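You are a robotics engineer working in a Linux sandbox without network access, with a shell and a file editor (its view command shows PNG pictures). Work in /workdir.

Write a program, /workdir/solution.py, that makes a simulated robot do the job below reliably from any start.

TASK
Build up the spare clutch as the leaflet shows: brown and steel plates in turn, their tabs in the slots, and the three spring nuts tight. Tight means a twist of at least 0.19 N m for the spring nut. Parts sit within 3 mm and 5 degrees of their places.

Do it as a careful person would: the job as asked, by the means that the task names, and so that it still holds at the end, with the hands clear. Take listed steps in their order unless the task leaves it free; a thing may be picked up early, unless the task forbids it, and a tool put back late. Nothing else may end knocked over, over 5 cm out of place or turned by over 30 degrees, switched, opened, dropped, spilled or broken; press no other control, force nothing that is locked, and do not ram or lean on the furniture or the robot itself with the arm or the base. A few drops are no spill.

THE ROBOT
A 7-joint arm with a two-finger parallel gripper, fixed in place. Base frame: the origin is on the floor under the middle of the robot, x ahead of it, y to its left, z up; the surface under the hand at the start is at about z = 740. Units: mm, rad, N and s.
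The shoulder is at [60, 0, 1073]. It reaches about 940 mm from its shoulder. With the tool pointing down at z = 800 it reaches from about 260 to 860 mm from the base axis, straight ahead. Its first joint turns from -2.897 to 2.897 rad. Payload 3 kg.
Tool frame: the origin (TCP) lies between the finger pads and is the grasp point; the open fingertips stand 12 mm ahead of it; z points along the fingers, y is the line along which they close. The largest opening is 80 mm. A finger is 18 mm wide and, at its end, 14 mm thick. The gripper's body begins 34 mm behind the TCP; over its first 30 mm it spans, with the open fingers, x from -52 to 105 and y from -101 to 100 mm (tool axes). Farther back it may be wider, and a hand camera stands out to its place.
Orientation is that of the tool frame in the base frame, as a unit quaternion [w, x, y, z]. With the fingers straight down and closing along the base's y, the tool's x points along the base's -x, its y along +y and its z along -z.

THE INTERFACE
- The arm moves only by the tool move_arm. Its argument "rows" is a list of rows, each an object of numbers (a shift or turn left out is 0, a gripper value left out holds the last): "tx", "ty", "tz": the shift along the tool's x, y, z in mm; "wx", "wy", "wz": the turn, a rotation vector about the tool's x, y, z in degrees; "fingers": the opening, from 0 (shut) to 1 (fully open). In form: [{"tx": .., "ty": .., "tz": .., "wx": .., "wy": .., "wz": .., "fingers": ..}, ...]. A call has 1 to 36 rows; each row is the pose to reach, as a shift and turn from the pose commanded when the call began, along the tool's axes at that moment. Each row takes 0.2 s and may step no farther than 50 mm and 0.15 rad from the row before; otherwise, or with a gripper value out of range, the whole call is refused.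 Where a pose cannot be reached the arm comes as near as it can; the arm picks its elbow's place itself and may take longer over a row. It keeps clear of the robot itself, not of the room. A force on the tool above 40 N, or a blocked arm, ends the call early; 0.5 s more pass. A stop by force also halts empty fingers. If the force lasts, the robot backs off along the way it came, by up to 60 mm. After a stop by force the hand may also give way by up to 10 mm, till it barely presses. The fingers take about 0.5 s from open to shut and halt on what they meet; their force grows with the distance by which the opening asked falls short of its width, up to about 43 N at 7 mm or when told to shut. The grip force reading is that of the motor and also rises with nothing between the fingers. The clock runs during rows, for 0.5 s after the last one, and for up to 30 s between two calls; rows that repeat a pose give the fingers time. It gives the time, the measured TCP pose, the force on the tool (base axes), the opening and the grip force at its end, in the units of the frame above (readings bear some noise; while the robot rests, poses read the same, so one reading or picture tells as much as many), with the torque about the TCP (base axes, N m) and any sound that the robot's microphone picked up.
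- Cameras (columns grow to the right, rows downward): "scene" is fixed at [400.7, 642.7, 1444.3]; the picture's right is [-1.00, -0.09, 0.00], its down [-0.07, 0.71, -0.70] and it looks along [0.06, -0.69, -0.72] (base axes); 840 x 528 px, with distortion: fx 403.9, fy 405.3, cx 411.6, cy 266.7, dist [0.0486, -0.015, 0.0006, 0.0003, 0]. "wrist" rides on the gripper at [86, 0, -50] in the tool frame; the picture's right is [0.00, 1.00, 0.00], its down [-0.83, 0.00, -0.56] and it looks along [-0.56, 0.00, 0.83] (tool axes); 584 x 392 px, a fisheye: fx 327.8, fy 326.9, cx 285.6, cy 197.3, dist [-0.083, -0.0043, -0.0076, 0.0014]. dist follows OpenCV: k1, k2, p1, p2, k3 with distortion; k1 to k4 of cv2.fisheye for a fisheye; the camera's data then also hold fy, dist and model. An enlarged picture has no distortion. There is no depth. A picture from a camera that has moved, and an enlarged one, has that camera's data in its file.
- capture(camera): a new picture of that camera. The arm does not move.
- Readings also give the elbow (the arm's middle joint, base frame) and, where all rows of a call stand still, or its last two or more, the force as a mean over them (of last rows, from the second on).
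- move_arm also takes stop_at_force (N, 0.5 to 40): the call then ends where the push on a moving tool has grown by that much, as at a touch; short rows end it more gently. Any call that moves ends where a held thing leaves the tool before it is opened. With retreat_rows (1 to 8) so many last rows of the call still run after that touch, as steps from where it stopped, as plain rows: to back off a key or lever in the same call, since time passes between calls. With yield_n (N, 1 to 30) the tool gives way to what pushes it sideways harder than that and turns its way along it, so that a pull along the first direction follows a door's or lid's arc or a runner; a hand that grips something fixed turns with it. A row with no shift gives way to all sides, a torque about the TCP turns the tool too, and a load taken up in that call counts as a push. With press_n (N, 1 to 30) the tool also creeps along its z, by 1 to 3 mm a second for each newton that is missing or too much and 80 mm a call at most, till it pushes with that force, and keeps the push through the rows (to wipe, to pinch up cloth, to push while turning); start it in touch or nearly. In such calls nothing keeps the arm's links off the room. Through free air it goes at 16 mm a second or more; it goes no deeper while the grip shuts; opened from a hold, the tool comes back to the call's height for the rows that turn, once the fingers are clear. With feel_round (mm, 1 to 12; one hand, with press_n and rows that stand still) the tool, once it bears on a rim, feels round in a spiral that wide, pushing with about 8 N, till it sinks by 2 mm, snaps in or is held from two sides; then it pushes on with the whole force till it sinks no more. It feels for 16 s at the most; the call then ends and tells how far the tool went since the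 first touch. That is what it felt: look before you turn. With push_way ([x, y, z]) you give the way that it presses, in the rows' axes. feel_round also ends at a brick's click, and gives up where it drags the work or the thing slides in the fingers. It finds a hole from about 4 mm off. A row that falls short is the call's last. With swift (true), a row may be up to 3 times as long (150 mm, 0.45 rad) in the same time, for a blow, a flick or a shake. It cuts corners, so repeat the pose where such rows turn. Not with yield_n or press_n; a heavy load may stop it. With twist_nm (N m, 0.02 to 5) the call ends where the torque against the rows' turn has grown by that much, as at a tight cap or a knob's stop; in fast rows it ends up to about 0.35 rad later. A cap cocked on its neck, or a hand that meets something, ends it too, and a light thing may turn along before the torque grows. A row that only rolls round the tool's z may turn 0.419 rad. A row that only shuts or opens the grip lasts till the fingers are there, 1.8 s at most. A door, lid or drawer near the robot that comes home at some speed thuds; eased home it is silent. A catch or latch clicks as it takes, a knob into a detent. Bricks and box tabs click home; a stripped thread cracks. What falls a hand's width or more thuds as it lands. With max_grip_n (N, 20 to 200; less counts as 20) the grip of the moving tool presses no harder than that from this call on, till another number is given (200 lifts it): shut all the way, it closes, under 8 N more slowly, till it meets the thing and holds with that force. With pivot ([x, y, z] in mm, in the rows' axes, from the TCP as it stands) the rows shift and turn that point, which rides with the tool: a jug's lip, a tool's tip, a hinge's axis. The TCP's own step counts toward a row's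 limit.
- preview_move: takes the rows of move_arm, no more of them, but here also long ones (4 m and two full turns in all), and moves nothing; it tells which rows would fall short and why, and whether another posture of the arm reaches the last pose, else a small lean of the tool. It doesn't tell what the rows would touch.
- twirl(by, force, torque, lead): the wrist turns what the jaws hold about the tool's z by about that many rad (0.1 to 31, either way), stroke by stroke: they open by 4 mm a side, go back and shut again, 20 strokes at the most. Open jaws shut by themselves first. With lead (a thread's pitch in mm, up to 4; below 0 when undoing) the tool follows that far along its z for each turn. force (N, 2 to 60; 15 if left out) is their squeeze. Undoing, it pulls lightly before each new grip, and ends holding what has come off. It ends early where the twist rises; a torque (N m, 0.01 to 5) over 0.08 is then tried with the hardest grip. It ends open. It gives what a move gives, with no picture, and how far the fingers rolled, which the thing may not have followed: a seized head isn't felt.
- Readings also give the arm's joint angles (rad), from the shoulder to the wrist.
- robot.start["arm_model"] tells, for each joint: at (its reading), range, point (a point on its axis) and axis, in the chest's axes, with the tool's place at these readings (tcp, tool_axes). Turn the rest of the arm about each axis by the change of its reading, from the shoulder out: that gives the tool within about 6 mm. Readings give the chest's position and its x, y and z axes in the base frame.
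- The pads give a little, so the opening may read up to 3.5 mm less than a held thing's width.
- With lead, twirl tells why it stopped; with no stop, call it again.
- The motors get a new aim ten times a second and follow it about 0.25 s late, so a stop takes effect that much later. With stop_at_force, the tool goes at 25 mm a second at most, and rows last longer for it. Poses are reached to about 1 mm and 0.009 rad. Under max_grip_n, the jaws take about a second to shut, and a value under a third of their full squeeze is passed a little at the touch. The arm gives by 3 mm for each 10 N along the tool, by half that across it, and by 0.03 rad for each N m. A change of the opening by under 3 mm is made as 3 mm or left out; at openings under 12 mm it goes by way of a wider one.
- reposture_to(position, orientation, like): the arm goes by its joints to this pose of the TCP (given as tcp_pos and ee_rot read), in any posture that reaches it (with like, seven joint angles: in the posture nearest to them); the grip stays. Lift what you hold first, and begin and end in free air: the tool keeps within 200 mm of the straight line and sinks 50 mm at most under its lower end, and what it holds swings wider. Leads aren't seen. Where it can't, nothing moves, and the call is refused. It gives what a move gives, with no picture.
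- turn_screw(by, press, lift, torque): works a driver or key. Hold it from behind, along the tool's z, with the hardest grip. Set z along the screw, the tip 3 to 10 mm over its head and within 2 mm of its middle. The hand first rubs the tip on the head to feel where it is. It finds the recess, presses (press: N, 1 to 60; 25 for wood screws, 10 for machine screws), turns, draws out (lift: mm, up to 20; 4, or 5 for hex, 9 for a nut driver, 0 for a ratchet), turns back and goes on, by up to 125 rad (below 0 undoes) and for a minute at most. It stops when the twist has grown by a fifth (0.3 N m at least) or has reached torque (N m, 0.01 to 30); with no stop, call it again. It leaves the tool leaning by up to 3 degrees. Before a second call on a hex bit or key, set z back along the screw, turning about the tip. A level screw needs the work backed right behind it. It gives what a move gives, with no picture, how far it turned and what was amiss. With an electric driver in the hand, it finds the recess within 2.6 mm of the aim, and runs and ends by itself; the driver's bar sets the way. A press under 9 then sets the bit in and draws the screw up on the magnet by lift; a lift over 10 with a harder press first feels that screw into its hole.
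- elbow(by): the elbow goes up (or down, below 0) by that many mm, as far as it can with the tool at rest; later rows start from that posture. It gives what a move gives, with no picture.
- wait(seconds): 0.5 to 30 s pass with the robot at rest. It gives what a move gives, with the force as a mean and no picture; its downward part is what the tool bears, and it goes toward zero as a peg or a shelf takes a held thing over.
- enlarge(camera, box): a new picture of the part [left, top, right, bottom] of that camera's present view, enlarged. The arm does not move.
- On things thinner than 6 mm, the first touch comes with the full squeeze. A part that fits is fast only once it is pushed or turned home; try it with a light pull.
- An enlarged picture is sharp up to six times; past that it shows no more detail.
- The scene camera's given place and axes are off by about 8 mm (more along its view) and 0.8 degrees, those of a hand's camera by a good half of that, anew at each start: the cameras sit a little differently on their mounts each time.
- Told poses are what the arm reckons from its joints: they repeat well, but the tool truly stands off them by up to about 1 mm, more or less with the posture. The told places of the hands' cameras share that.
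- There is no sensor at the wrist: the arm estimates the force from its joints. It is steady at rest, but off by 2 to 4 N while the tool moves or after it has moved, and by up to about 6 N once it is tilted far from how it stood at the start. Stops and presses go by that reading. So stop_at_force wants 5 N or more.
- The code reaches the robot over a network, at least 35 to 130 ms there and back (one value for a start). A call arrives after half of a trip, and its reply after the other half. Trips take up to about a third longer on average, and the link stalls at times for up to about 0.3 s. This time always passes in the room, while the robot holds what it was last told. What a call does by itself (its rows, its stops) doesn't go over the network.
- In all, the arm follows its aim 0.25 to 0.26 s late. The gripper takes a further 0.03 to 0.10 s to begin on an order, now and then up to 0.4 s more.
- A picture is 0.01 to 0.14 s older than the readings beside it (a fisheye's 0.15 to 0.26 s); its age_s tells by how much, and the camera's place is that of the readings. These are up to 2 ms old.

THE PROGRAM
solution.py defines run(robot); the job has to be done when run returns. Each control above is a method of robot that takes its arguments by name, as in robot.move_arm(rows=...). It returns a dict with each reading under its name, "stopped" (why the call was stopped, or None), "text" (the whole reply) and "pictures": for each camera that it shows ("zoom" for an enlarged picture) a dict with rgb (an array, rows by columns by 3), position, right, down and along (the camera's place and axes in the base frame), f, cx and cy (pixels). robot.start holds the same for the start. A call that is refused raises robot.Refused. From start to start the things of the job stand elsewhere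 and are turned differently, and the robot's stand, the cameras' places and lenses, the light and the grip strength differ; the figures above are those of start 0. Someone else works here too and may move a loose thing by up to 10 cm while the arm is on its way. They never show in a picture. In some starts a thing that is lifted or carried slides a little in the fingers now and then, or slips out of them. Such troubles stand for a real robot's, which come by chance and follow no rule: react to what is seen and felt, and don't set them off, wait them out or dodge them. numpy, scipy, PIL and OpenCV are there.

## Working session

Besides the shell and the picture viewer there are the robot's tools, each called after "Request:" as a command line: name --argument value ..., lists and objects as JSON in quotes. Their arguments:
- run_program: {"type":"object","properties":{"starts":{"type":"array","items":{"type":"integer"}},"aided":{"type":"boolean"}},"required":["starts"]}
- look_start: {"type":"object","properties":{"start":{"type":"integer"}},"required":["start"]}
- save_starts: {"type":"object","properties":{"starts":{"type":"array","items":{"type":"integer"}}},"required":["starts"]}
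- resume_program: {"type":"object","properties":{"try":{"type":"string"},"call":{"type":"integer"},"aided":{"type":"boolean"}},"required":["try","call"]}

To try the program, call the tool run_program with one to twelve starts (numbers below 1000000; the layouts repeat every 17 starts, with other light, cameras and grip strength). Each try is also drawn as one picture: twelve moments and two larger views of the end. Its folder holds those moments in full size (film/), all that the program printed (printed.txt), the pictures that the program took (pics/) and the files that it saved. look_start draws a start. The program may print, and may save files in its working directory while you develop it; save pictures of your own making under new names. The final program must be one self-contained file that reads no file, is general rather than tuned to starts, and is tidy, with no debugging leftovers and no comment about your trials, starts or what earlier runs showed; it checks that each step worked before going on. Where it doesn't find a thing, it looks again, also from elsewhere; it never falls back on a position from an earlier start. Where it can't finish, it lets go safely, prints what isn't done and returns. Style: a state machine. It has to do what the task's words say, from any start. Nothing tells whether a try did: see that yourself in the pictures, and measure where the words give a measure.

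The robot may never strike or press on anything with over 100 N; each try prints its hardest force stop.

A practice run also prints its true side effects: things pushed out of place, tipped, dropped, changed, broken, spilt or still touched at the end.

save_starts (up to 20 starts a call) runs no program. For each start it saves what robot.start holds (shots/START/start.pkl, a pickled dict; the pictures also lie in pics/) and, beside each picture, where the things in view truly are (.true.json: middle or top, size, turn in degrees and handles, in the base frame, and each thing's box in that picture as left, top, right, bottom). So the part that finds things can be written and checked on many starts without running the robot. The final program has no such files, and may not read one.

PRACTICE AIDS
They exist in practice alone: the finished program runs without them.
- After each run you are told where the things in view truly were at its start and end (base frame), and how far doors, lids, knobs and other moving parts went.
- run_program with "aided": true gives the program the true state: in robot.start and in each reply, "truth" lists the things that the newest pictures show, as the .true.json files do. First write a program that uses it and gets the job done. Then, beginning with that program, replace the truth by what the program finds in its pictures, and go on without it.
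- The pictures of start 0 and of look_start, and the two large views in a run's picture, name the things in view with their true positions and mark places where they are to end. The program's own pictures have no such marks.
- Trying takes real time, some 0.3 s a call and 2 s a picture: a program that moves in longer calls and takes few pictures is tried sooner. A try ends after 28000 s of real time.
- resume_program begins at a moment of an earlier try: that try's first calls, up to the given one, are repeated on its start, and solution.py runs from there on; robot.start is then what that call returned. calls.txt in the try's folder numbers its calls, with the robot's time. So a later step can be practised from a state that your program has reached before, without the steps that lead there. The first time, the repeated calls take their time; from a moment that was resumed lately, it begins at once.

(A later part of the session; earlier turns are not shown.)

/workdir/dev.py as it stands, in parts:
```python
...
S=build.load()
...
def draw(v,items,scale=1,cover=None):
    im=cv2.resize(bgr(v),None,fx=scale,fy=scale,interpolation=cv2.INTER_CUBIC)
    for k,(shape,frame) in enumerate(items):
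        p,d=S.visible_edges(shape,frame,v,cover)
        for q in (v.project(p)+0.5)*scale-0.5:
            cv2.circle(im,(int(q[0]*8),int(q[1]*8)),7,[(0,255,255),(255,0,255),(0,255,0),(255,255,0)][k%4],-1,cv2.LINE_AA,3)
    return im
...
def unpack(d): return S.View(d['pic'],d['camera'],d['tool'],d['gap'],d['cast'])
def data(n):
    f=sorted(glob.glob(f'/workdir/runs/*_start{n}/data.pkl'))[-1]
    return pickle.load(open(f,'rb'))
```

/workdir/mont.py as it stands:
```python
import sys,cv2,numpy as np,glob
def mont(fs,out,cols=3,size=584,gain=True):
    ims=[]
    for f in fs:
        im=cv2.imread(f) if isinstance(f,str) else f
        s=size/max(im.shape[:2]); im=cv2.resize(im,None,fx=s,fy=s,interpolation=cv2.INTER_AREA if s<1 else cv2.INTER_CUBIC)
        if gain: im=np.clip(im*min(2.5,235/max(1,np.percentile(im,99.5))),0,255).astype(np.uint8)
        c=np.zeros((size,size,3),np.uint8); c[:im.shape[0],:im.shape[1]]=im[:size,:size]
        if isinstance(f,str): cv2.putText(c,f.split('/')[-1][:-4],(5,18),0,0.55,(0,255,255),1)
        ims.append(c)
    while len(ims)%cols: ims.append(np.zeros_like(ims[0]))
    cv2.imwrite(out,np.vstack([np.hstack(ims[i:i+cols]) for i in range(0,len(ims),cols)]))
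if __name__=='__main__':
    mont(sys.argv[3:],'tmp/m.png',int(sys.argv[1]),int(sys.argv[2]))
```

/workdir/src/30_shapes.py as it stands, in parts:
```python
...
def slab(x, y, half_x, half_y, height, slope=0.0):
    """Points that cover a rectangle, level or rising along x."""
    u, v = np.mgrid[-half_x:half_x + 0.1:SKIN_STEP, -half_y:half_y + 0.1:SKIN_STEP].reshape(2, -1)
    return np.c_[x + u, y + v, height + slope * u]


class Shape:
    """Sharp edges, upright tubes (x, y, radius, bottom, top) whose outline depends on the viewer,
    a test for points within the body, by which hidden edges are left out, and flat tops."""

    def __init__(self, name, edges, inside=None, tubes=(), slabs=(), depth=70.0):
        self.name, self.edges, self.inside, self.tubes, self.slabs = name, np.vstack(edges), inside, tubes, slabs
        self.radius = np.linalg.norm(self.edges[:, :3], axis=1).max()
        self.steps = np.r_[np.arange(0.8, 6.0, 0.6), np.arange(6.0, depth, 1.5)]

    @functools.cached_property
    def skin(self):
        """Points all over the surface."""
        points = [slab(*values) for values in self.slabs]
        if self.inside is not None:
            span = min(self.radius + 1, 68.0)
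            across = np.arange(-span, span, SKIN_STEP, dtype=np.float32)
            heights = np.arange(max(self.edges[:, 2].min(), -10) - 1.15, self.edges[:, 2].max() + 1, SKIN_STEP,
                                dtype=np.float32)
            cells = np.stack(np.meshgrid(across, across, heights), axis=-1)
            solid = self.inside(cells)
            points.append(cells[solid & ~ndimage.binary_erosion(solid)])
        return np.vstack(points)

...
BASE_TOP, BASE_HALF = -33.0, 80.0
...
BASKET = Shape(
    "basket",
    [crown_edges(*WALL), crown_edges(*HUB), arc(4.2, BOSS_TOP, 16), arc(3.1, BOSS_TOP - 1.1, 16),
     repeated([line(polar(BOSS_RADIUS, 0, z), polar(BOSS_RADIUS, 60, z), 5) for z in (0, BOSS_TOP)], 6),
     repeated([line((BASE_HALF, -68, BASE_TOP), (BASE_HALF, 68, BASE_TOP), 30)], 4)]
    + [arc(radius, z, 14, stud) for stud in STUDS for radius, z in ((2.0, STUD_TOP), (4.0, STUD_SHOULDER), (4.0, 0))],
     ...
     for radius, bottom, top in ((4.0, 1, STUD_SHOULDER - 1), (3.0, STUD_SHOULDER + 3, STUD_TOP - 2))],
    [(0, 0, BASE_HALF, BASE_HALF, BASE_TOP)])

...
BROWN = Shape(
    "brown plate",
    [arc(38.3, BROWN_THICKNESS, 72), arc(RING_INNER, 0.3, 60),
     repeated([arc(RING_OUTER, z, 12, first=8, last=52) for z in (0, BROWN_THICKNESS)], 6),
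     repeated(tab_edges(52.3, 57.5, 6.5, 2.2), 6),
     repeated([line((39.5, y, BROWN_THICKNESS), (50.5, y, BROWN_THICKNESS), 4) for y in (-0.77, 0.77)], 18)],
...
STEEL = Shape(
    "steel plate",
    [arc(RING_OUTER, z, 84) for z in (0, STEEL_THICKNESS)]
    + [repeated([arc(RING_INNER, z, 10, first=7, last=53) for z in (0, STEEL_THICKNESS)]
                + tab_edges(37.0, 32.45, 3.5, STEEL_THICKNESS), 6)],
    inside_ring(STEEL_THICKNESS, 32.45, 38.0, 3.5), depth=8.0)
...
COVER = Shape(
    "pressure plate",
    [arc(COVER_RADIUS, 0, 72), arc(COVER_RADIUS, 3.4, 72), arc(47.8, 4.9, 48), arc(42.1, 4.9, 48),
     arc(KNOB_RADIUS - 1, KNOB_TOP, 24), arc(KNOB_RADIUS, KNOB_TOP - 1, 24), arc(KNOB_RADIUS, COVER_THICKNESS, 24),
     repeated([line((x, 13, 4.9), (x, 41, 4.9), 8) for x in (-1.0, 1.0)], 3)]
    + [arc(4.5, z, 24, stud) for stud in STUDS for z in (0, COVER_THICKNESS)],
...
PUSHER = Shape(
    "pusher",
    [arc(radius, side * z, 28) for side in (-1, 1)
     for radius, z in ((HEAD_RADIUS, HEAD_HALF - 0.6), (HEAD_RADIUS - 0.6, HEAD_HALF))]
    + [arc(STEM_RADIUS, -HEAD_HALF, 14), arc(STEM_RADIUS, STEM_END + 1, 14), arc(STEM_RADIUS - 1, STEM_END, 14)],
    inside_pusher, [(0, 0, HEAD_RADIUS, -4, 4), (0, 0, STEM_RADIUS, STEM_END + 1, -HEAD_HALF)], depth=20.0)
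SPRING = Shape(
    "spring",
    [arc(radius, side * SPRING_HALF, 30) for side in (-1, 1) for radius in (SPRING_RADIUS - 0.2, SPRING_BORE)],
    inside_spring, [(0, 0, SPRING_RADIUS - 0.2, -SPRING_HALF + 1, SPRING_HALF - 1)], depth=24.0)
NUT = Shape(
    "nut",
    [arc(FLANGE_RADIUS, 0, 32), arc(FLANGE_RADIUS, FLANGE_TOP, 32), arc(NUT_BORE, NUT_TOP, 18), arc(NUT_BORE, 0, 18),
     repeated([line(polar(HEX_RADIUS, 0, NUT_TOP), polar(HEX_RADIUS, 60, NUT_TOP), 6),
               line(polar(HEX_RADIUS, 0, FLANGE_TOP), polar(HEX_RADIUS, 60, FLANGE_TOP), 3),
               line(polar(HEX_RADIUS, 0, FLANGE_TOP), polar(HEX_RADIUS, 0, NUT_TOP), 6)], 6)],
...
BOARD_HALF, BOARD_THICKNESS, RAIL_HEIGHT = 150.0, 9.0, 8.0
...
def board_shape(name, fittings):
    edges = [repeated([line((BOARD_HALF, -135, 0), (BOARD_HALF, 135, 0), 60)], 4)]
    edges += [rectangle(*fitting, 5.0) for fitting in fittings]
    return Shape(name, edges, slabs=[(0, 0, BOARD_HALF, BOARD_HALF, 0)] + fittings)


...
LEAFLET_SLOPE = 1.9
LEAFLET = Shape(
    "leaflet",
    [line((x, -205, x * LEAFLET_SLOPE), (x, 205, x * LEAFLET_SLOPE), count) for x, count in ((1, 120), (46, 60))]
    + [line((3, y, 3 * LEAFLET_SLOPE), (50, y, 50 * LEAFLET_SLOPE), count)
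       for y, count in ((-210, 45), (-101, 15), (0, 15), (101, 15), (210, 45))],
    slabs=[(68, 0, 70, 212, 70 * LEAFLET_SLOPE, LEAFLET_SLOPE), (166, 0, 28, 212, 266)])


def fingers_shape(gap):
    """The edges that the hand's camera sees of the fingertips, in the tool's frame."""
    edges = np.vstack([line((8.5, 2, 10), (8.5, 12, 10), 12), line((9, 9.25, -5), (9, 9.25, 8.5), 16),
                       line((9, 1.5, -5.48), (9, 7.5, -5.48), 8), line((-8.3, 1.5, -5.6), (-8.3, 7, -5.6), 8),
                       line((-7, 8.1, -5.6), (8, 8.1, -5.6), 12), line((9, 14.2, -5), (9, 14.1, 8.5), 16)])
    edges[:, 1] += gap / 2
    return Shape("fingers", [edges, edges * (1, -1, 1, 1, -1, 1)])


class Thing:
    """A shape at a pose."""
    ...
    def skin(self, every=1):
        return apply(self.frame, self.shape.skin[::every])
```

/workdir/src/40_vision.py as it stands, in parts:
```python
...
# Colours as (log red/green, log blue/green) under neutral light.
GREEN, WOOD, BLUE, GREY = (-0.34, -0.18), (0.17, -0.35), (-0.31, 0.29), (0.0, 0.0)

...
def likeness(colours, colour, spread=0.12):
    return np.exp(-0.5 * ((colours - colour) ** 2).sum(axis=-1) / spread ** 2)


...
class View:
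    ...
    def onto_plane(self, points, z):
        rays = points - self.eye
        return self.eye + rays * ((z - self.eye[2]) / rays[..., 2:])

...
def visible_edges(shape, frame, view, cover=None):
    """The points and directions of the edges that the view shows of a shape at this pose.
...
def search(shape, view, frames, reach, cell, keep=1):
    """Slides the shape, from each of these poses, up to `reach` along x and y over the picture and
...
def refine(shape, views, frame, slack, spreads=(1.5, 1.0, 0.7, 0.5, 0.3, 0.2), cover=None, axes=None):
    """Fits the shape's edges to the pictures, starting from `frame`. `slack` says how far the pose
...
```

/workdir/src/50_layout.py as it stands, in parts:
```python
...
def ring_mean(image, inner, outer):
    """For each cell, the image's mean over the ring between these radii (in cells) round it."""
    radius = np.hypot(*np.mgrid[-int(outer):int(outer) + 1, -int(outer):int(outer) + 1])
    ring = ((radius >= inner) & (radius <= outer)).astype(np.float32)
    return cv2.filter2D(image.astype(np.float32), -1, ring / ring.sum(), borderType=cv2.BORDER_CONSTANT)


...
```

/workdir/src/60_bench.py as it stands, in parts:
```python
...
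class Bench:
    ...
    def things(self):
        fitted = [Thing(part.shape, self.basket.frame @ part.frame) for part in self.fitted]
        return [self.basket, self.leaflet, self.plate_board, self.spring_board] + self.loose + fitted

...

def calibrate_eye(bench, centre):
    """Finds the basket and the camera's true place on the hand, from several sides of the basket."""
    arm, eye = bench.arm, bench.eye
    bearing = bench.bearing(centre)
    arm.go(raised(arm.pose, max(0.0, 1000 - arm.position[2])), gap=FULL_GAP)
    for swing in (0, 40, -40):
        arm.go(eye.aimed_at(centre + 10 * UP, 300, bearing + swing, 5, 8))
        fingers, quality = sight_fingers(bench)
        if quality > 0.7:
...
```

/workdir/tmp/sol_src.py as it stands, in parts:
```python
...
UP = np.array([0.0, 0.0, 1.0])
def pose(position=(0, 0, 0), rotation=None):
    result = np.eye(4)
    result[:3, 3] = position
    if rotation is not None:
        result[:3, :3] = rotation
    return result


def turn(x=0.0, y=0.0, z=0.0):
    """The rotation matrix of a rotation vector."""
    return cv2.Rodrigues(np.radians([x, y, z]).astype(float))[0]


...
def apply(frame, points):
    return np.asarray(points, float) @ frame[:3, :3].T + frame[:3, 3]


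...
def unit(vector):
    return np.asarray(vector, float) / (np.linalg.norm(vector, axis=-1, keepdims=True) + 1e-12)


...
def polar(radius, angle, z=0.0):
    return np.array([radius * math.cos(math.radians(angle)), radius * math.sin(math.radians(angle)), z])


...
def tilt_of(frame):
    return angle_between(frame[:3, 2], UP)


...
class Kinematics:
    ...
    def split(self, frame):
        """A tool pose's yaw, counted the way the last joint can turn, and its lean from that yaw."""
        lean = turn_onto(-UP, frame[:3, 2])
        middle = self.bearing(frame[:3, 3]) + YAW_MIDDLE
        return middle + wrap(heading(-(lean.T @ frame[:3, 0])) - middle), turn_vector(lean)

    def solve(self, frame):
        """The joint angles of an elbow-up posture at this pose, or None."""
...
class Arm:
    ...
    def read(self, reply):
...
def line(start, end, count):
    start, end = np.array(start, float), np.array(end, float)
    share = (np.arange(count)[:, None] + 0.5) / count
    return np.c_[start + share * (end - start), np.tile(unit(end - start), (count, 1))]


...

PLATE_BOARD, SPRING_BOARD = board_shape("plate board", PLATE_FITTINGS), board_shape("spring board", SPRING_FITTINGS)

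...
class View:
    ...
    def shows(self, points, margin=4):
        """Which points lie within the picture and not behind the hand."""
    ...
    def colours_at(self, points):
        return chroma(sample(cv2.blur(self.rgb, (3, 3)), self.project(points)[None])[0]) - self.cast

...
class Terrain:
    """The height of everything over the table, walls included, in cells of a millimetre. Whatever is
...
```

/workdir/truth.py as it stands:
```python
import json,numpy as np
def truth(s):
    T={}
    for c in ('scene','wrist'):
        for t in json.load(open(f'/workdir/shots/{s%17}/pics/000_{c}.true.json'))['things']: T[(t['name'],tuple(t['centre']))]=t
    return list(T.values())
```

View /workdir/tmp/m.png

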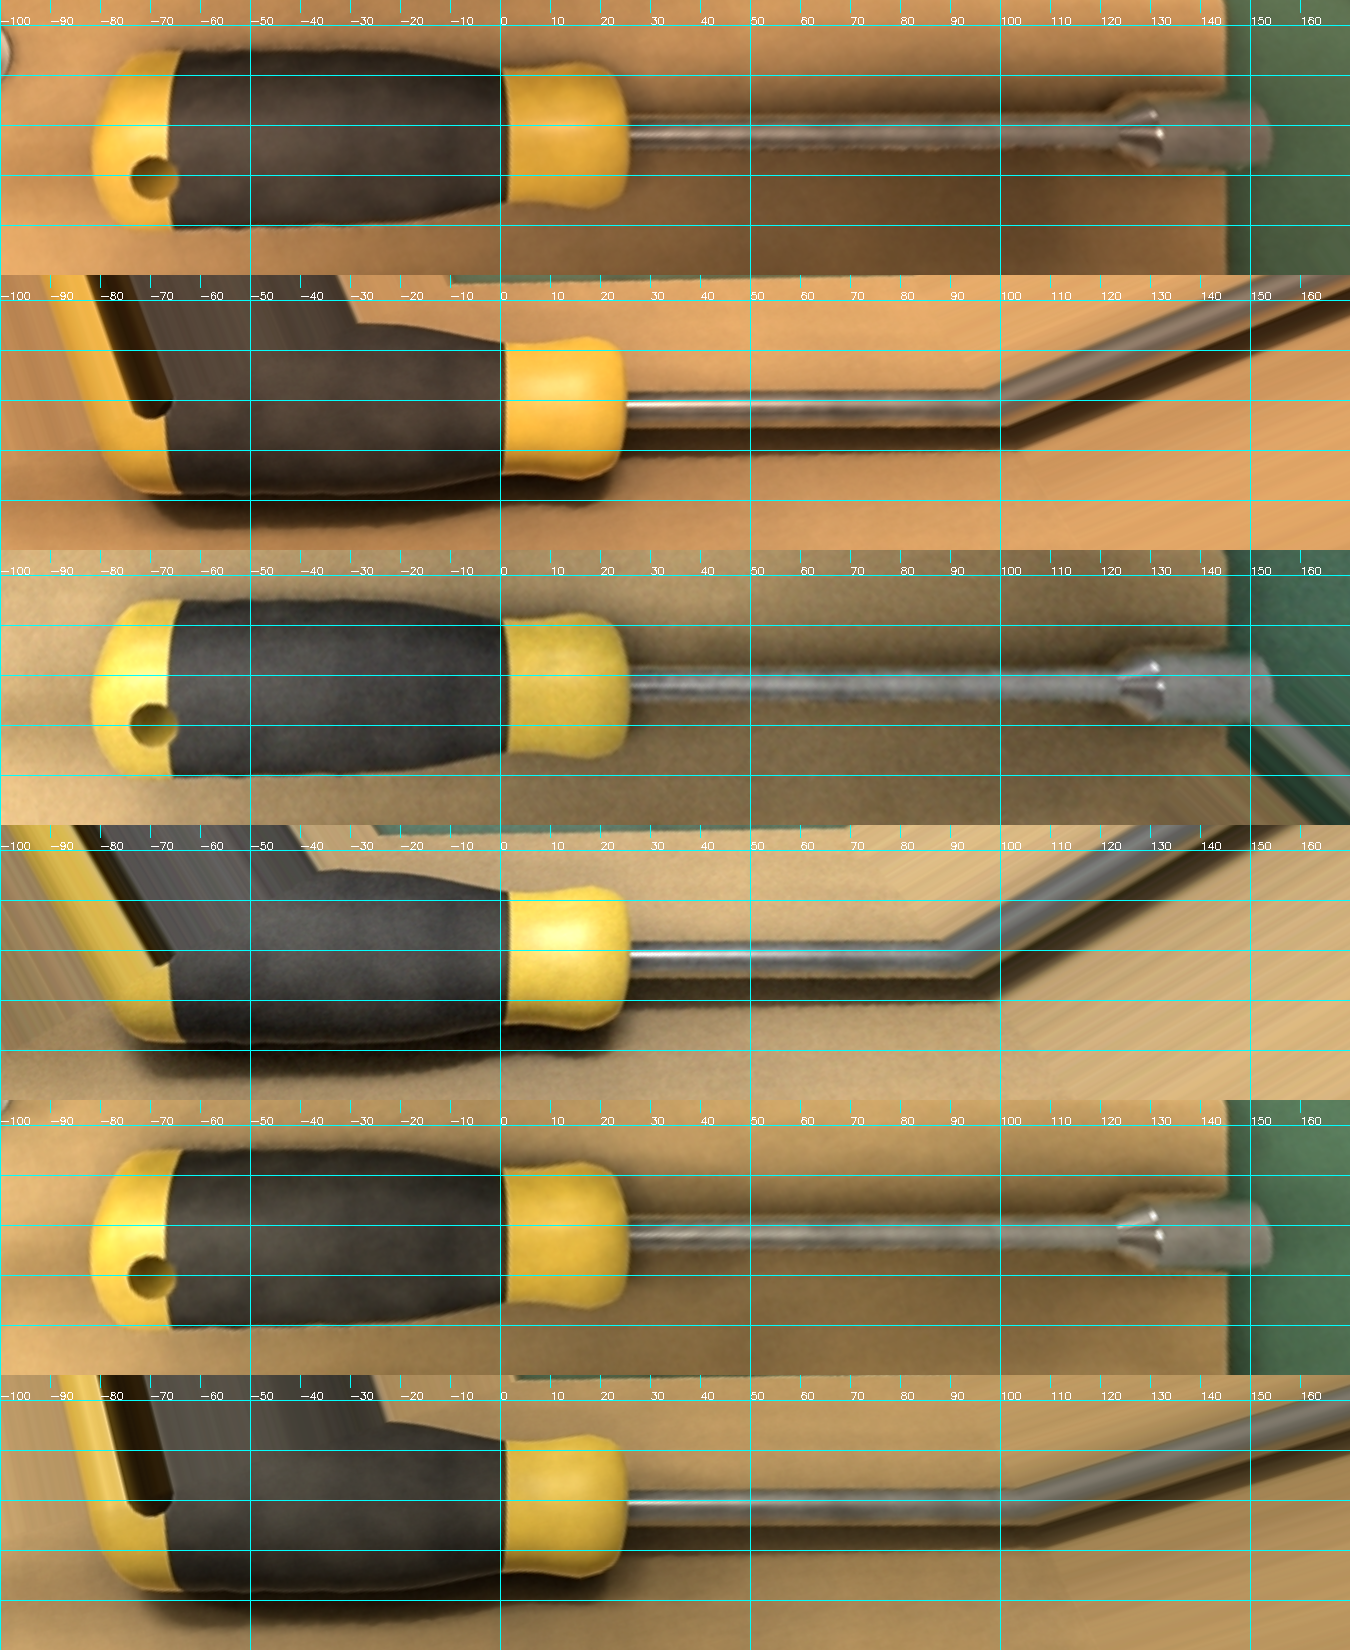

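```bash
cd /workdir && cat > t5.py <<'EOF'
from dev import *
W=900
im=np.full((W,W,3),30,np.uint8)
def px(c): return (int((c[0]+0.8)/2.8*W),int((0.6-c[1])/2.8*W))
for g in np.arange(-0.8,2.01,0.2):
    cv2.line(im,px((g,0.6)),px((g,-2.2)),(60,60,60),1); cv2.putText(im,'%.1f'%g,px((g,0.55)),0,0.4,(200,200,200),1)
for g in np.arange(-2.2,0.61,0.2):
    cv2.line(im,px((-0.8,g)),px((2,g)),(60,60,60),1); cv2.putText(im,'%.1f'%g,px((-0.8,g)),0,0.4,(200,200,200),1)
rng=np.random.default_rng(0)
col={'spring':(0,0,255),'nut':(255,255,255),'pusher':(0,255,255),'plate':(255,160,0),'brown':(255,0,255),'wood':(60,120,180),'green':(0,200,0),'peg':(0,100,255)}
for n in (0,1,2,3,4,5,6,7,8,9,11,12,15):
    D=data(n); V=[unpack(d) for d in D['survey']]; B=D['things']['spring board']
    items=[]
    for name,c,yaw,tilt,vs in D['parts']:
        k='brown' if 'brown' in name else name.split()[-1]
        if k=='brown': P=c+np.array([S.polar(45,a,1) for a in rng.uniform(0,360,8)])
        elif k=='plate': P=c+np.array([S.polar(32,a,-6) for a in rng.uniform(0,360,8)])
        else: P=c+np.array([S.polar(r,a,0) for a,r in zip(rng.uniform(0,360,5),rng.uniform(2,5.5,5))])
        items.append((k,P))
    items.append(('wood',S.apply(B,np.c_[rng.uniform(-60,100,12),rng.uniform(-60,-40,12),np.zeros(12)])))
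    items.append(('green',S.apply(B,np.c_[rng.uniform(170,220,12),rng.uniform(-100,100,12),np.zeros(12)-9])))
    items.append(('peg',S.apply(B,[(-119.5+7,-25,12),(-99.5,75,8),(-59,-25,8)])))
    for k,P in items:
        for v in V:
            ok=v.shows(P)
            if ok.any():
                for c in v.colours_at(P[ok]): cv2.circle(im,px(c),1,col[k],-1)
    print(n,V[0].cast)
cv2.imwrite('tmp/m.png',im)
EOF
python3 t5.py
```

```text
0 [ 0.   -0.01]
1 [ 0.03 -0.04]
2 [ 0.03 -0.06]
3 [ 0.17 -0.16]
4 [ 0.09 -0.13]
5 [ 0.05 -0.1 ]
6 [ 0.02 -0.01]
7 [ 0.11 -0.15]
8 [ 0.16 -0.14]
9 [ 0.07 -0.11]
11 [ 0.04 -0.06]
12 [ 0.03 -0.11]
15 [ 0.07 -0.07]
```

View /workdir/tmp/m.png

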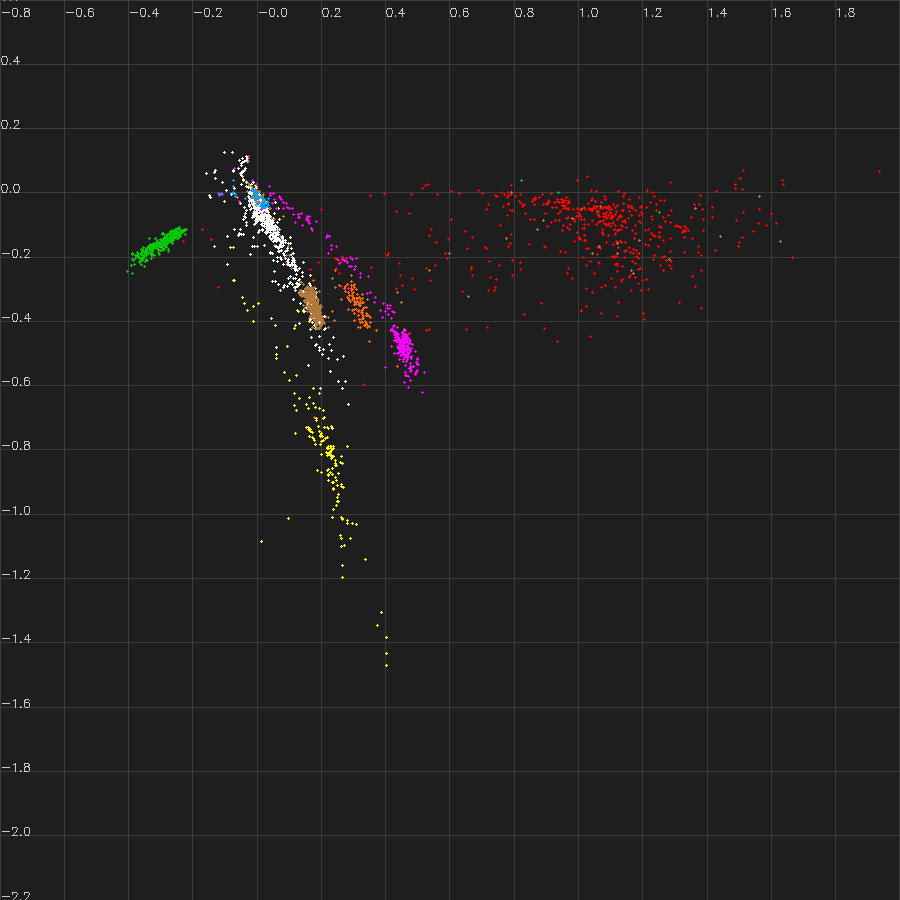

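```bash
cd /workdir && python3 - <<'EOF'
s=open('src/30_shapes.py').read()
s=s.replace('''    a test for points within the body, by which hidden edges are left out, and flat tops."""

    def __init__(self, name, edges, inside=None, tubes=(), slabs=(), depth=70.0):
        self.name, self.edges, self.inside, self.tubes, self.slabs = name, np.vstack(edges), inside, tubes, slabs''','''    a test for points within the body, by which hidden edges are left out, and further top faces."""

    def __init__(self, name, edges, inside=None, tubes=(), tops=(), depth=70.0):
        self.name, self.edges, self.inside, self.tubes, self.tops = name, np.vstack(edges), inside, tubes, tops''')
s=s.replace("points = [slab(*values) for values in self.slabs]","points = list(self.tops)")
s=s.replace("    [(0, 0, BASE_HALF, BASE_HALF, BASE_TOP)])","    [slab(0, 0, BASE_HALF, BASE_HALF, BASE_TOP)])")
s=s.replace("return Shape(name, edges, slabs=[(0, 0, BOARD_HALF, BOARD_HALF, 0)] + fittings)","return Shape(name, edges, tops=[slab(0, 0, BOARD_HALF, BOARD_HALF, 0)] + [slab(*fitting) for fitting in fittings])")
s=s.replace("slabs=[(68, 0, 70, 212, 70 * LEAFLET_SLOPE, LEAFLET_SLOPE), (166, 0, 28, 212, 266)])","tops=[slab(68, 0, 70, 212, 70 * LEAFLET_SLOPE, LEAFLET_SLOPE), slab(166, 0, 28, 212, 266)])")
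s=s.replace('''

def fingers_shape(gap):''','''

def driver_shape():
    """The nut driver's frame lies in the middle of its axis, x pointing to the socket."""
    profile = [(-115, 0), (-114, 7), (-111, 12.5), (-106, 16), (-99, 17.3), (-63, 17.3), (-48, 16), (-33, 13.3),
               (-25, 13.2), (-16, 14.3), (-11, 13), (-8, 9), (-7, 3.6), (86, 3.6), (93, 6.6), (116, 6.6)]
    edges = [line((x0, side * r0, 0), (x1, side * r1, 0), round(math.hypot(x1 - x0, r1 - r0) / 3))
             for (x0, r0), (x1, r1) in zip(profile, profile[1:]) for side in (-1, 1)]
    edges += [line((x, -10, z), (x, 10, z), 10) for x, z in ((-99, 14), (-32, 11))]
    points = slab(0, 0, 116, 18, 0)
    heights = np.interp(points[:, 0], *zip(*profile)) ** 2 - points[:, 1] ** 2
    return Shape("nut driver", edges, tops=[(points + np.sqrt(np.abs(heights))[:, None] * UP)[heights > 0]])


DRIVER, DRIVER_AXIS = driver_shape(), 15.0


def fingers_shape(gap):''')
open('src/30_shapes.py','w').write(s)

s=open('src/40_vision.py').read()
s=s.replace('''GREEN, WOOD, BLUE, GREY = (-0.34, -0.18), (0.17, -0.35), (-0.31, 0.29), (0.0, 0.0)''','''GREEN, WOOD, BLUE = (-0.34, -0.18), (0.17, -0.35), (-0.31, 0.29)''')
s=s.replace("return np.exp(-0.5 * ((colours - colour) ** 2).sum(axis=-1) / spread ** 2)","return np.exp(-0.5 * (((colours - colour) / spread) ** 2).sum(axis=-1))")
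open('src/40_vision.py','w').write(s)

s=open('src/45_calib.py').read()
old=s[:s.index('def calibrate')]
new='''def meeting_point(rays):
    """The point nearest to some lines of sight, each from an eye through a point; if they run alike,
    near the first of these points."""
    matrix, vector = 0.002 * np.eye(3), 0.002 * rays[0][1]
    for eye, point in rays:
        across = np.eye(3) - np.outer(unit(point - eye), unit(point - eye))
        matrix, vector = matrix + across, vector + across @ point
    return np.linalg.solve(matrix, vector)


def locate(shape, views, frames, reach, cell, slack, tries=3, cover=None):
    """Searches the first view from these poses, and fits the best few finds to all views. Gives the
    best pose and its quality."""
    fits = []
    for _, frame in search(shape, views[0], frames, reach, cell, tries):
        rays = [(view.eye, search(shape, view, [frame], 6 * cell if view is views[0] else 10, cell)[0][1][:3, 3])
                for view in views]
        fits.append(refine(shape, views, pose(meeting_point(rays), frame[:3, :3]), slack, cover=cover))
    return max(fits, key=lambda pair: pair[1])


'''
open('src/45_calib.py','w').write(s.replace(old,new))
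import re
for f in ('src/50_layout.py','src/60_bench.py'):
    s=open(f).read()
    s=re.sub(r'locate\((shape|LEAFLET|BASKET|fingers_shape\(arm.gap\)), view,',r'locate(\1, [view],',s)
    open(f,'w').write(s)
EOF
cat > src/52_parts.py <<'EOF'
# ----------------------------------------------------------------------------------------------
# Finding the loose things
# ----------------------------------------------------------------------------------------------

class Looks:
    """How a kind of thing shows from above: its colour and the spread of that, the radii between
    which it has that colour, the tilts at which it may lie, and the turns about its axis that differ."""

    def __init__(self, colour, spread, radii, tilts, spins):
        self.colour, self.spread, self.radii, self.tilts, self.spins = colour, spread, radii, tilts, spins


METAL = (0.0, -0.02), (0.11, 0.14)
LOOKS = {
    DRIVER: Looks((0.2, -0.95), (0.14, 0.3), (0, 12), (0,), range(0, 360, 3)),
    COVER: Looks(*METAL, (0, 50), (0, 15), range(0, 120, 5)),
    BROWN: Looks((0.45, -0.47), (0.07, 0.12), (39, 50), (0, 15), range(0, 60, 3)),
    STEEL: Looks(*METAL, (39, 50), (0,), range(0, 60, 3)),
    PUSHER: Looks((0.23, -0.9), (0.13, 0.25), (0, 7), (0, 46, 90, 135, 180), (0,)),
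    SPRING: Looks((1.15, -0.1), (0.4, 0.22), (0, 7), (0, 30, 60, 90), (0,)),
    NUT: Looks(*METAL, (0, 7), (0, 35, 70, 105, 140, 180), range(0, 60, 12))}


def is_small(shape):
    return shape.radius < 20


def resting_poses(shape, ground, tilt):
    """The poses in which the shape may lie at this tilt on this point of the ground."""
    lean = turn(y=tilt)
    height = DRIVER_AXIS if shape is DRIVER else -(shape.edges[:, :3] @ lean[2]).min()
    yaws = (0,) if tilt % 180 == 0 else range(0, 360, 20 if is_small(shape) else 60)
    return [pose(ground + height * UP, turn(z=yaw) @ lean @ turn(z=spin - yaw))
            for yaw in yaws for spin in LOOKS[shape].spins]


def identify(shape, views, ground, reach, cover=None):
    """Finds how the shape lies near this point of the ground. Of the ways that fit, it takes the one
    that accounts for most edges. Gives the pose and its quality."""
    cell = 0.4 if is_small(shape) else 1.0
    slack = (4, 4, 4) + ((0.1, 0.1, 3) if shape is DRIVER else (15, 15, 15))
    fits = [locate(shape, views, resting_poses(shape, ground, tilt), reach, cell, slack, 2, cover)
            for tilt in LOOKS[shape].tilts]
    return max(fits, key=lambda fit: (fit[1] - 0.45) * sum(len(visible_edges(shape, fit[0], view)[0]) for view in views))


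def outline_mask(view, grid, things, margin):
    """The cells of the grid in front of which the view shows one of these things."""
    mask = np.zeros((grid.count, grid.count), np.uint8)
    for thing in things:
        cells = np.rint((view.onto_plane(thing.skin(), grid.z)[:, :2] - grid.corner) / grid.cell).astype(int)
        cells = cells[((cells >= 0) & (cells < grid.count)).all(axis=1)]
        mask[cells[:, 1], cells[:, 0]] = 1
    return cv2.dilate(mask, np.ones((3, 3)), iterations=round(margin / grid.cell)) > 0


def colour_spots(shape, view, grid, free):
    """Where the free cells of the grid have the shape's colour: pairs of a score (0 to 1) and a point."""
    looks = LOOKS[shape]
    colours, shown = view.colours(grid)
    match = likeness(colours, looks.colour, looks.spread) * shown * free
    inner, outer = np.array(looks.radii) / grid.cell
    scores = ring_mean(match, inner, outer) - ring_mean(match, 1.2 * outer + 4, 1.2 * outer + 8)
    if inner > 0:
        scores -= 0.7 * ring_mean(match, 0, 0.8 * inner)
    rows, columns = np.nonzero((scores > 0.15) & (scores == ndimage.maximum_filter(scores, int(2 * outer))))
    return list(zip(scores[rows, columns], grid.point(columns, rows)))


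EOF
cat > t6.py <<'EOF'
from dev import *
import sys
SH={'spring':S.SPRING,'nut':S.NUT,'pusher':S.PUSHER,'plate':S.COVER,'brown':S.BROWN}
rng=np.random.default_rng(1); bad=[]
for n in map(int,sys.argv[1:]):
    D=data(n); T=S.Terrain(D['table'],D['half'],[S.Thing(S.SPRING_BOARD,D['things']['spring board'])])
    for name,c,yaw,tilt,vs in D['parts']:
        sh=SH['brown' if 'brown' in name else name.split()[-1]]; V=[unpack(d) for d in vs]
        g=c+np.r_[rng.normal(0,2.5,2),0]; g[2]=T.height(g)
        t=time.time(); fr,q=S.identify(sh,V,g,12)
        mid=(sh.skin.max(0)+sh.skin.min(0))/2; e=S.apply(fr,mid)-c; tl=S.tilt_of(fr)
        if sh is S.SPRING: tl=min(tl,180-tl)
        flag=np.abs(e).max()>2.5 or abs(tl-tilt)>4
        print(n,'%-15s'%sh.name,'q %.2f'%q,e.round(1),'tilt %.1f / %d'%(tl,tilt),'%.1fs'%(time.time()-t),'<<<<' if flag else '')
        if flag: bad+=[draw(v,[(sh,fr)]) for v in V]
if bad: mont(bad[:24],'tmp/m.png',6,300)
EOF
python3 t6.py 0 1 2 3 4 5 6 7 8 9 11 12 15
```

```text
0 brown plate     q 0.81 [ 0.2 -0.4  0.7] tilt 0.1 / 0 0.8s 
0 pusher          q 0.69 [ 0.6 -0.5  1. ] tilt 179.5 / 180 0.5s 
0 pressure plate  q 0.70 [ 0.4 -0.4  0.3] tilt 0.0 / 0 1.1s 
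0 spring          q 0.62 [ 0.4 -0.2  0.6] tilt 0.9 / 0 0.5s 
0 spring          q 0.62 [ 0.4 -0.3  0.4] tilt 0.8 / 0 0.5s 
0 spring          q 0.72 [-0.  -0.5  0.5] tilt 0.4 / 0 0.5s 
0 nut             q 0.81 [ 0.2 -0.4  0.8] tilt 0.2 / 0 1.5s 
0 nut             q 0.80 [ 0.1 -0.6  1. ] tilt 0.4 / 0 1.5s 
0 nut             q 0.78 [ 0.2 -0.5  1.1] tilt 0.4 / 0 1.5s 
1 brown plate     q 0.82 [0.2 0.3 0.3] tilt 0.2 / 0 0.7s 
1 pusher          q 0.62 [0.2 0.4 0.1] tilt 89.7 / 90 0.5s 
1 pressure plate  q 0.54 [ 0.5  0.2 -0.2] tilt 10.6 / 9 1.0s 
1 spring          q 0.66 [ 0.2  0.5 -0.3] tilt 1.0 / 0 0.4s 
1 spring          q 0.63 [-0.1  0.6 -0. ] tilt 0.7 / 0 0.4s 
1 spring          q 0.64 [0.1 0.4 0.1] tilt 0.9 / 0 0.5s 
1 nut             q 0.78 [0.2 0.4 0.7] tilt 0.3 / 0 1.5s 
1 nut             q 0.76 [-0.1  0.2  0.4] tilt 0.6 / 0 1.3s 
1 nut             q 0.63 [-0.1  0.   0.8] tilt 1.0 / 0 1.3s 
2 brown plate     q 0.68 [-0.5 -0.3 -1.8] tilt 0.1 / 0 0.7s 
2 pusher          q 0.60 [-0.4 -0.9 -1.9] tilt 0.7 / 0 0.5s 
2 pressure plate  q 0.60 [-0.5 -0.1 -1.7] tilt 15.4 / 15 1.0s 
2 spring          q 0.52 [-0.2 -0.2 -2.1] tilt 88.6 / 90 0.5s 
2 spring          q 0.62 [-0.4 -0.1 -1.5] tilt 0.6 / 0 0.5s 
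2 spring          q 0.57 [-0.2 -0.3 -1.4] tilt 0.5 / 0 0.5s 
2 nut             q 0.63 [-0.4 -0.4 -0.9] tilt 0.3 / 0 1.5s 
2 nut             q 0.72 [ 0.5 -0.7 -0.5] tilt 0.5 / 0 1.5s 
2 nut             q 0.77 [ 0.4 -0.9 -0.7] tilt 0.3 / 0 1.5s 
3 brown plate     q 0.79 [-0.5 -0.8 -1.7] tilt 0.6 / 0 0.8s 
3 pusher          q 0.79 [-0.3 -1.4  0. ] tilt 179.5 / 180 0.5s 
3 pressure plate  q 0.39 [-0.4  0.3 -1. ] tilt 14.0 / 12 1.0s 
3 spring          q 0.63 [-0.6 -0.7 -0.5] tilt 0.6 / 0 0.5s 
3 spring          q 0.63 [-0.5 -0.2 -0.6] tilt 0.1 / 0 0.4s 
3 spring          q 0.67 [-0.7 -0.6 -1.3] tilt 0.3 / 0 0.4s 
3 nut             q 0.79 [-0.7 -0.4 -0.4] tilt 0.2 / 0 1.3s 
3 nut             q 0.67 [-0.5 -0.6 -0.5] tilt 35.6 / 36 1.3s 
3 nut             q 0.83 [-0.5 -0.8 -0.4] tilt 0.3 / 0 1.3s 
4 brown plate     q 0.74 [-0.   0.5 -0.2] tilt 0.3 / 0 0.7s 
4 pusher          q 0.47 [-0.1 -0.4 -0.1] tilt 6.2 / 0 0.5s <<<<
4 pressure plate  q 0.61 [-0.5 -0.1 -0.3] tilt 0.1 / 0 1.0s 
4 spring          q 0.65 [-0.3 -0.3 -0.1] tilt 0.7 / 0 0.5s 
4 spring          q 0.67 [ 0.7  0.3 -0.1] tilt 0.6 / 0 0.4s 
4 spring          q 0.58 [0.2 0.1 0.1] tilt 0.9 / 0 0.4s 
4 nut             q 0.81 [ 0.  -0.3  0.5] tilt 0.3 / 0 1.4s 
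4 nut             q 0.75 [-0.4 -0.   0.9] tilt 0.4 / 0 1.4s 
4 nut             q 0.79 [ 0.2 -0.3  0.4] tilt 0.4 / 0 1.4s 
5 brown plate     q 0.83 [ 0.4 -0.1  0.2] tilt 0.1 / 0 0.7s 
5 pusher          q 0.62 [-0.2  0.3  0.2] tilt 91.1 / 90 0.5s 
5 pressure plate  q 0.68 [ 0.3  0.2 -0.9] tilt 0.8 / 1 0.9s 
5 spring          q 0.65 [ 0.4 -0.2 -0.1] tilt 0.8 / 0 0.4s 
5 spring          q 0.64 [-0.1  0.2  0.1] tilt 0.7 / 0 0.4s 
5 spring          q 0.63 [ 0.3  0.5 -0.3] tilt 1.1 / 0 0.4s 
5 nut             q 0.83 [0.6 0.1 0.4] tilt 39.1 / 39 1.4s 
5 nut             q 0.75 [ 0.3 -0.   0.5] tilt 0.2 / 0 1.3s 
5 nut             q 0.77 [ 0.9 -0.1  0.3] tilt 0.2 / 0 1.3s 
6 brown plate     q 0.78 [ 1.2  0.4 -0.2] tilt 1.6 / 2 0.7s 
6 pusher          q 0.50 [ 0.4 -0.5  0.3] tilt 3.4 / 0 0.5s 
6 pressure plate  q 0.61 [ 1.   0.7 -0.6] tilt 2.1 / 2 0.9s 
6 spring          q 0.59 [ 1.5 -0.3 -0.3] tilt 0.9 / 0 0.4s 
6 spring          q 0.59 [ 1.3  1.  -0.5] tilt 1.2 / 0 0.4s 
6 spring          q 0.57 [ 0.4  0.2 -0.5] tilt 1.1 / 0 0.4s 
6 nut             q 0.56 [0.5 0.5 0.6] tilt 1.2 / 0 1.2s 
6 nut             q 0.77 [0.9 0.5 0.7] tilt 0.2 / 0 1.3s 
6 nut             q 0.78 [0.8 0.3 0.2] tilt 0.0 / 0 1.3s 
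7 brown plate     q 0.81 [-0.5 -1.  -0.9] tilt 0.2 / 0 0.7s 
7 pusher          q 0.49 [-0.8 -1.2 -0.5] tilt 2.5 / 0 0.5s 
7 pressure plate  q 0.65 [-0.1 -0.8 -1.4] tilt 1.1 / 1 0.9s 
7 spring          q 0.51 [ 0.3 -1.1 -1.5] tilt 85.9 / 90 0.4s <<<<
7 spring          q 0.65 [-0.1 -1.1 -1.1] tilt 0.9 / 0 0.4s 
7 spring          q 0.54 [ 0.3 -0.7 -1.3] tilt 0.1 / 0 0.4s 
7 nut             q 0.79 [-0.  -1.4 -0.5] tilt 0.2 / 0 1.3s 
7 nut             q 0.80 [-0.5 -1.  -0.3] tilt 0.1 / 0 1.2s 
7 nut             q 0.81 [-0.5 -0.9  0.1] tilt 0.4 / 0 1.3s 
8 brown plate     q 0.65 [-0.3 -0.  -1. ] tilt 13.0 / 13 0.7s 
8 pusher          q 0.77 [ 0.  -0.6  0. ] tilt 179.9 / 180 0.5s 
8 pressure plate  q 0.74 [ 0.  -0.1 -0.4] tilt 13.2 / 13 0.9s 
8 spring          q 0.63 [ 0.   0.6 -0.2] tilt 0.8 / 0 0.4s 
8 spring          q 0.66 [ 0.3  0.4 -0.2] tilt 0.6 / 0 0.4s 
8 spring          q 0.61 [-0.3  0.3 -0.4] tilt 89.6 / 90 0.4s 
8 nut             q 0.69 [-0.2  0.4  0.7] tilt 0.6 / 0 1.3s 
8 nut             q 0.71 [ 0.2  0.1 -0.1] tilt 105.6 / 106 1.4s 
8 nut             q 0.65 [0.2 0.  0.7] tilt 0.6 / 0 1.5s 
9 brown plate     q 0.79 [ 0.7 -0.1  0.4] tilt 0.0 / 0 0.8s 
9 pusher          q 0.51 [-0.4  0.1  0.3] tilt 2.4 / 0 0.6s 
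9 pressure plate  q 0.67 [ 0.3  0.7 -0.3] tilt 10.4 / 10 1.1s 
9 spring          q 0.54 [ 0.5 -5.3 10.5] tilt 64.5 / 90 0.5s <<<<
9 spring          q 0.65 [0.1 0.2 0.3] tilt 0.3 / 0 0.5s 
9 spring          q 0.62 [ 0.6 -0.2  0.4] tilt 0.8 / 0 0.5s 
9 nut             q 0.73 [-0.  -0.1  0.4] tilt 105.6 / 106 1.6s 
9 nut             q 0.75 [0.6 0.4 0.6] tilt 0.2 / 0 1.6s 
9 nut             q 0.81 [0.4 0.2 0.6] tilt 0.3 / 0 1.4s 
11 brown plate     q 0.71 [ 1.  -0.4  1. ] tilt 0.1 / 0 0.8s 
11 pusher          q 0.53 [ 0.3 -0.2  0.9] tilt 2.2 / 0 0.6s 
11 pressure plate  q 0.60 [0.1 0.  1.1] tilt 17.2 / 17 1.0s 
11 spring          q 0.46 [1.  0.  0.1] tilt 87.8 / 90 0.5s 
11 spring          q 0.61 [ 0.9 -0.1  0. ] tilt 0.8 / 0 0.5s 
11 spring          q 0.64 [0.3 0.2 0.4] tilt 0.8 / 0 0.5s 
11 nut             q 0.77 [0.7 0.1 1. ] tilt 0.4 / 0 1.5s 
11 nut             q 0.68 [ 0.8 -0.2  0.9] tilt 0.5 / 0 1.5s 
11 nut             q 0.73 [1.1 0.3 1.1] tilt 0.2 / 0 1.5s 
12 brown plate     q 0.77 [-0.3 -0.6 -0. ] tilt 0.0 / 0 0.8s 
12 pusher          q 0.54 [-0.6 -0.6  0.4] tilt 3.0 / 0 0.5s 
12 pressure plate  q 0.63 [-0.2 -0.3  0.1] tilt 0.4 / 0 1.0s 
12 spring          q 0.64 [-0.2 -0.4  0.2] tilt 0.5 / 0 0.5s 
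12 spring          q 0.66 [-0.1 -0.1  0.5] tilt 0.7 / 0 0.5s 
12 spring          q 0.69 [-0.3 -0.4 -0.1] tilt 0.5 / 0 0.5s 
12 nut             q 0.71 [-0.5 -0.5  0.1] tilt 0.6 / 0 1.5s 
12 nut             q 0.79 [-0.5 -0.4  0.2] tilt 0.3 / 0 1.5s 
12 nut             q 0.77 [-0.3 -0.3  0.2] tilt 0.1 / 0 1.6s 
15 brown plate     q 0.84 [ 0.6 -1.2  1.2] tilt 0.0 / 0 0.8s 
15 pusher          q 0.61 [ 0.2 -1.8  1.1] tilt 1.0 / 0 0.5s 
15 pressure plate  q 0.58 [ 1.  -1.   1.2] tilt 0.8 / 0 1.1s 
15 spring          q 0.68 [ 1.5 -0.6  0.6] tilt 0.3 / 0 0.5s 
15 spring          q 0.65 [ 1.5 -0.4  0.6] tilt 0.6 / 0 0.5s 
15 spring          q 0.56 [ 1.6 -1.6  0.6] tilt 85.9 / 90 0.5s <<<<
15 nut             q 0.76 [ 0.5 -0.8  1.5] tilt 0.4 / 0 1.6s 
15 nut             q 0.70 [ 1.2 -0.5  0.9] tilt 103.2 / 104 1.5s 
15 nut             q 0.64 [ 0.9 -1.3  1.6] tilt 0.7 / 0 1.6s 
```

```bash
cd /workdir && cat pfit.py; cat > t7.py <<'EOF'
from dev import *
import sys
SH={'spring':S.SPRING,'nut':S.NUT,'pusher':S.PUSHER,'plate':S.COVER,'brown':S.BROWN}
ims=[]
for n,key,tl in [(4,'pusher',0),(9,'pusher',0),(5,'pusher',90),(9,'spring',90),(11,'spring',90),(0,'spring',0)]:
    D=data(n); T=S.Terrain(D['table'],D['half'],[S.Thing(S.SPRING_BOARD,D['things']['spring board'])])
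    for name,c,yaw,tilt,vs in D['parts']:
        if not name.endswith(key) or tilt!=tl: continue
        sh=SH[key]; V=[unpack(d) for d in vs]; g=c.copy(); g[2]=T.height(g)
        fr,q=S.identify(sh,V,g,12)
        for v in V:
            im=draw(v,[(sh,fr)],2); h=im.shape[0]; ims.append(im[h//4:-h//4,h//4:-h//4])
        break
mont(ims,'tmp/m.png',4,460)
EOF
python3 t7.py
```

```text
from dev import *
from scipy.optimize import least_squares
def pfit(edges_of,p0,views,frames,sig,spreads=(1.0,0.6,0.4,0.25,0.15,0.15),verbose=True):
    """edges_of(p,view,frame)-> (N,6) world edges. Fit p."""
    p=np.array(p0,float)
    for sp in spreads:
        obs=[]
        for v,F in zip(views,frames):
            e=edges_of(p,v,F); ok=v.shows(e[:,:3]) if v.tool is None or getattr(edges_of,'hand',True) else np.ones(len(e),bool)
            if ok.sum()<3: obs.append(None); continue
            off,mer,nrm=S.nearest_edges(v,e[ok,:3],e[ok,3:],max(1,sp*v.pixels_per_mm(e[0,:3])))
            obs.append((ok,v.project(e[ok,:3])+nrm*off[:,None],nrm,mer))
        def res(q):
            r=[(q-p0)/sig]
            for v,F,o in zip(views,frames,obs):
                if o is None: continue
                e=edges_of(q,v,F); r.append(((v.project(e[o[0],:3])-o[1])*o[2]).sum(1)*np.sqrt(o[3]))
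            return np.concatenate(r)
        p=least_squares(res,p,loss='soft_l1').x
        if verbose: print(sp,p,'merit %.2f'%np.mean(np.concatenate([o[3] for o in obs if o])))
    return p
```

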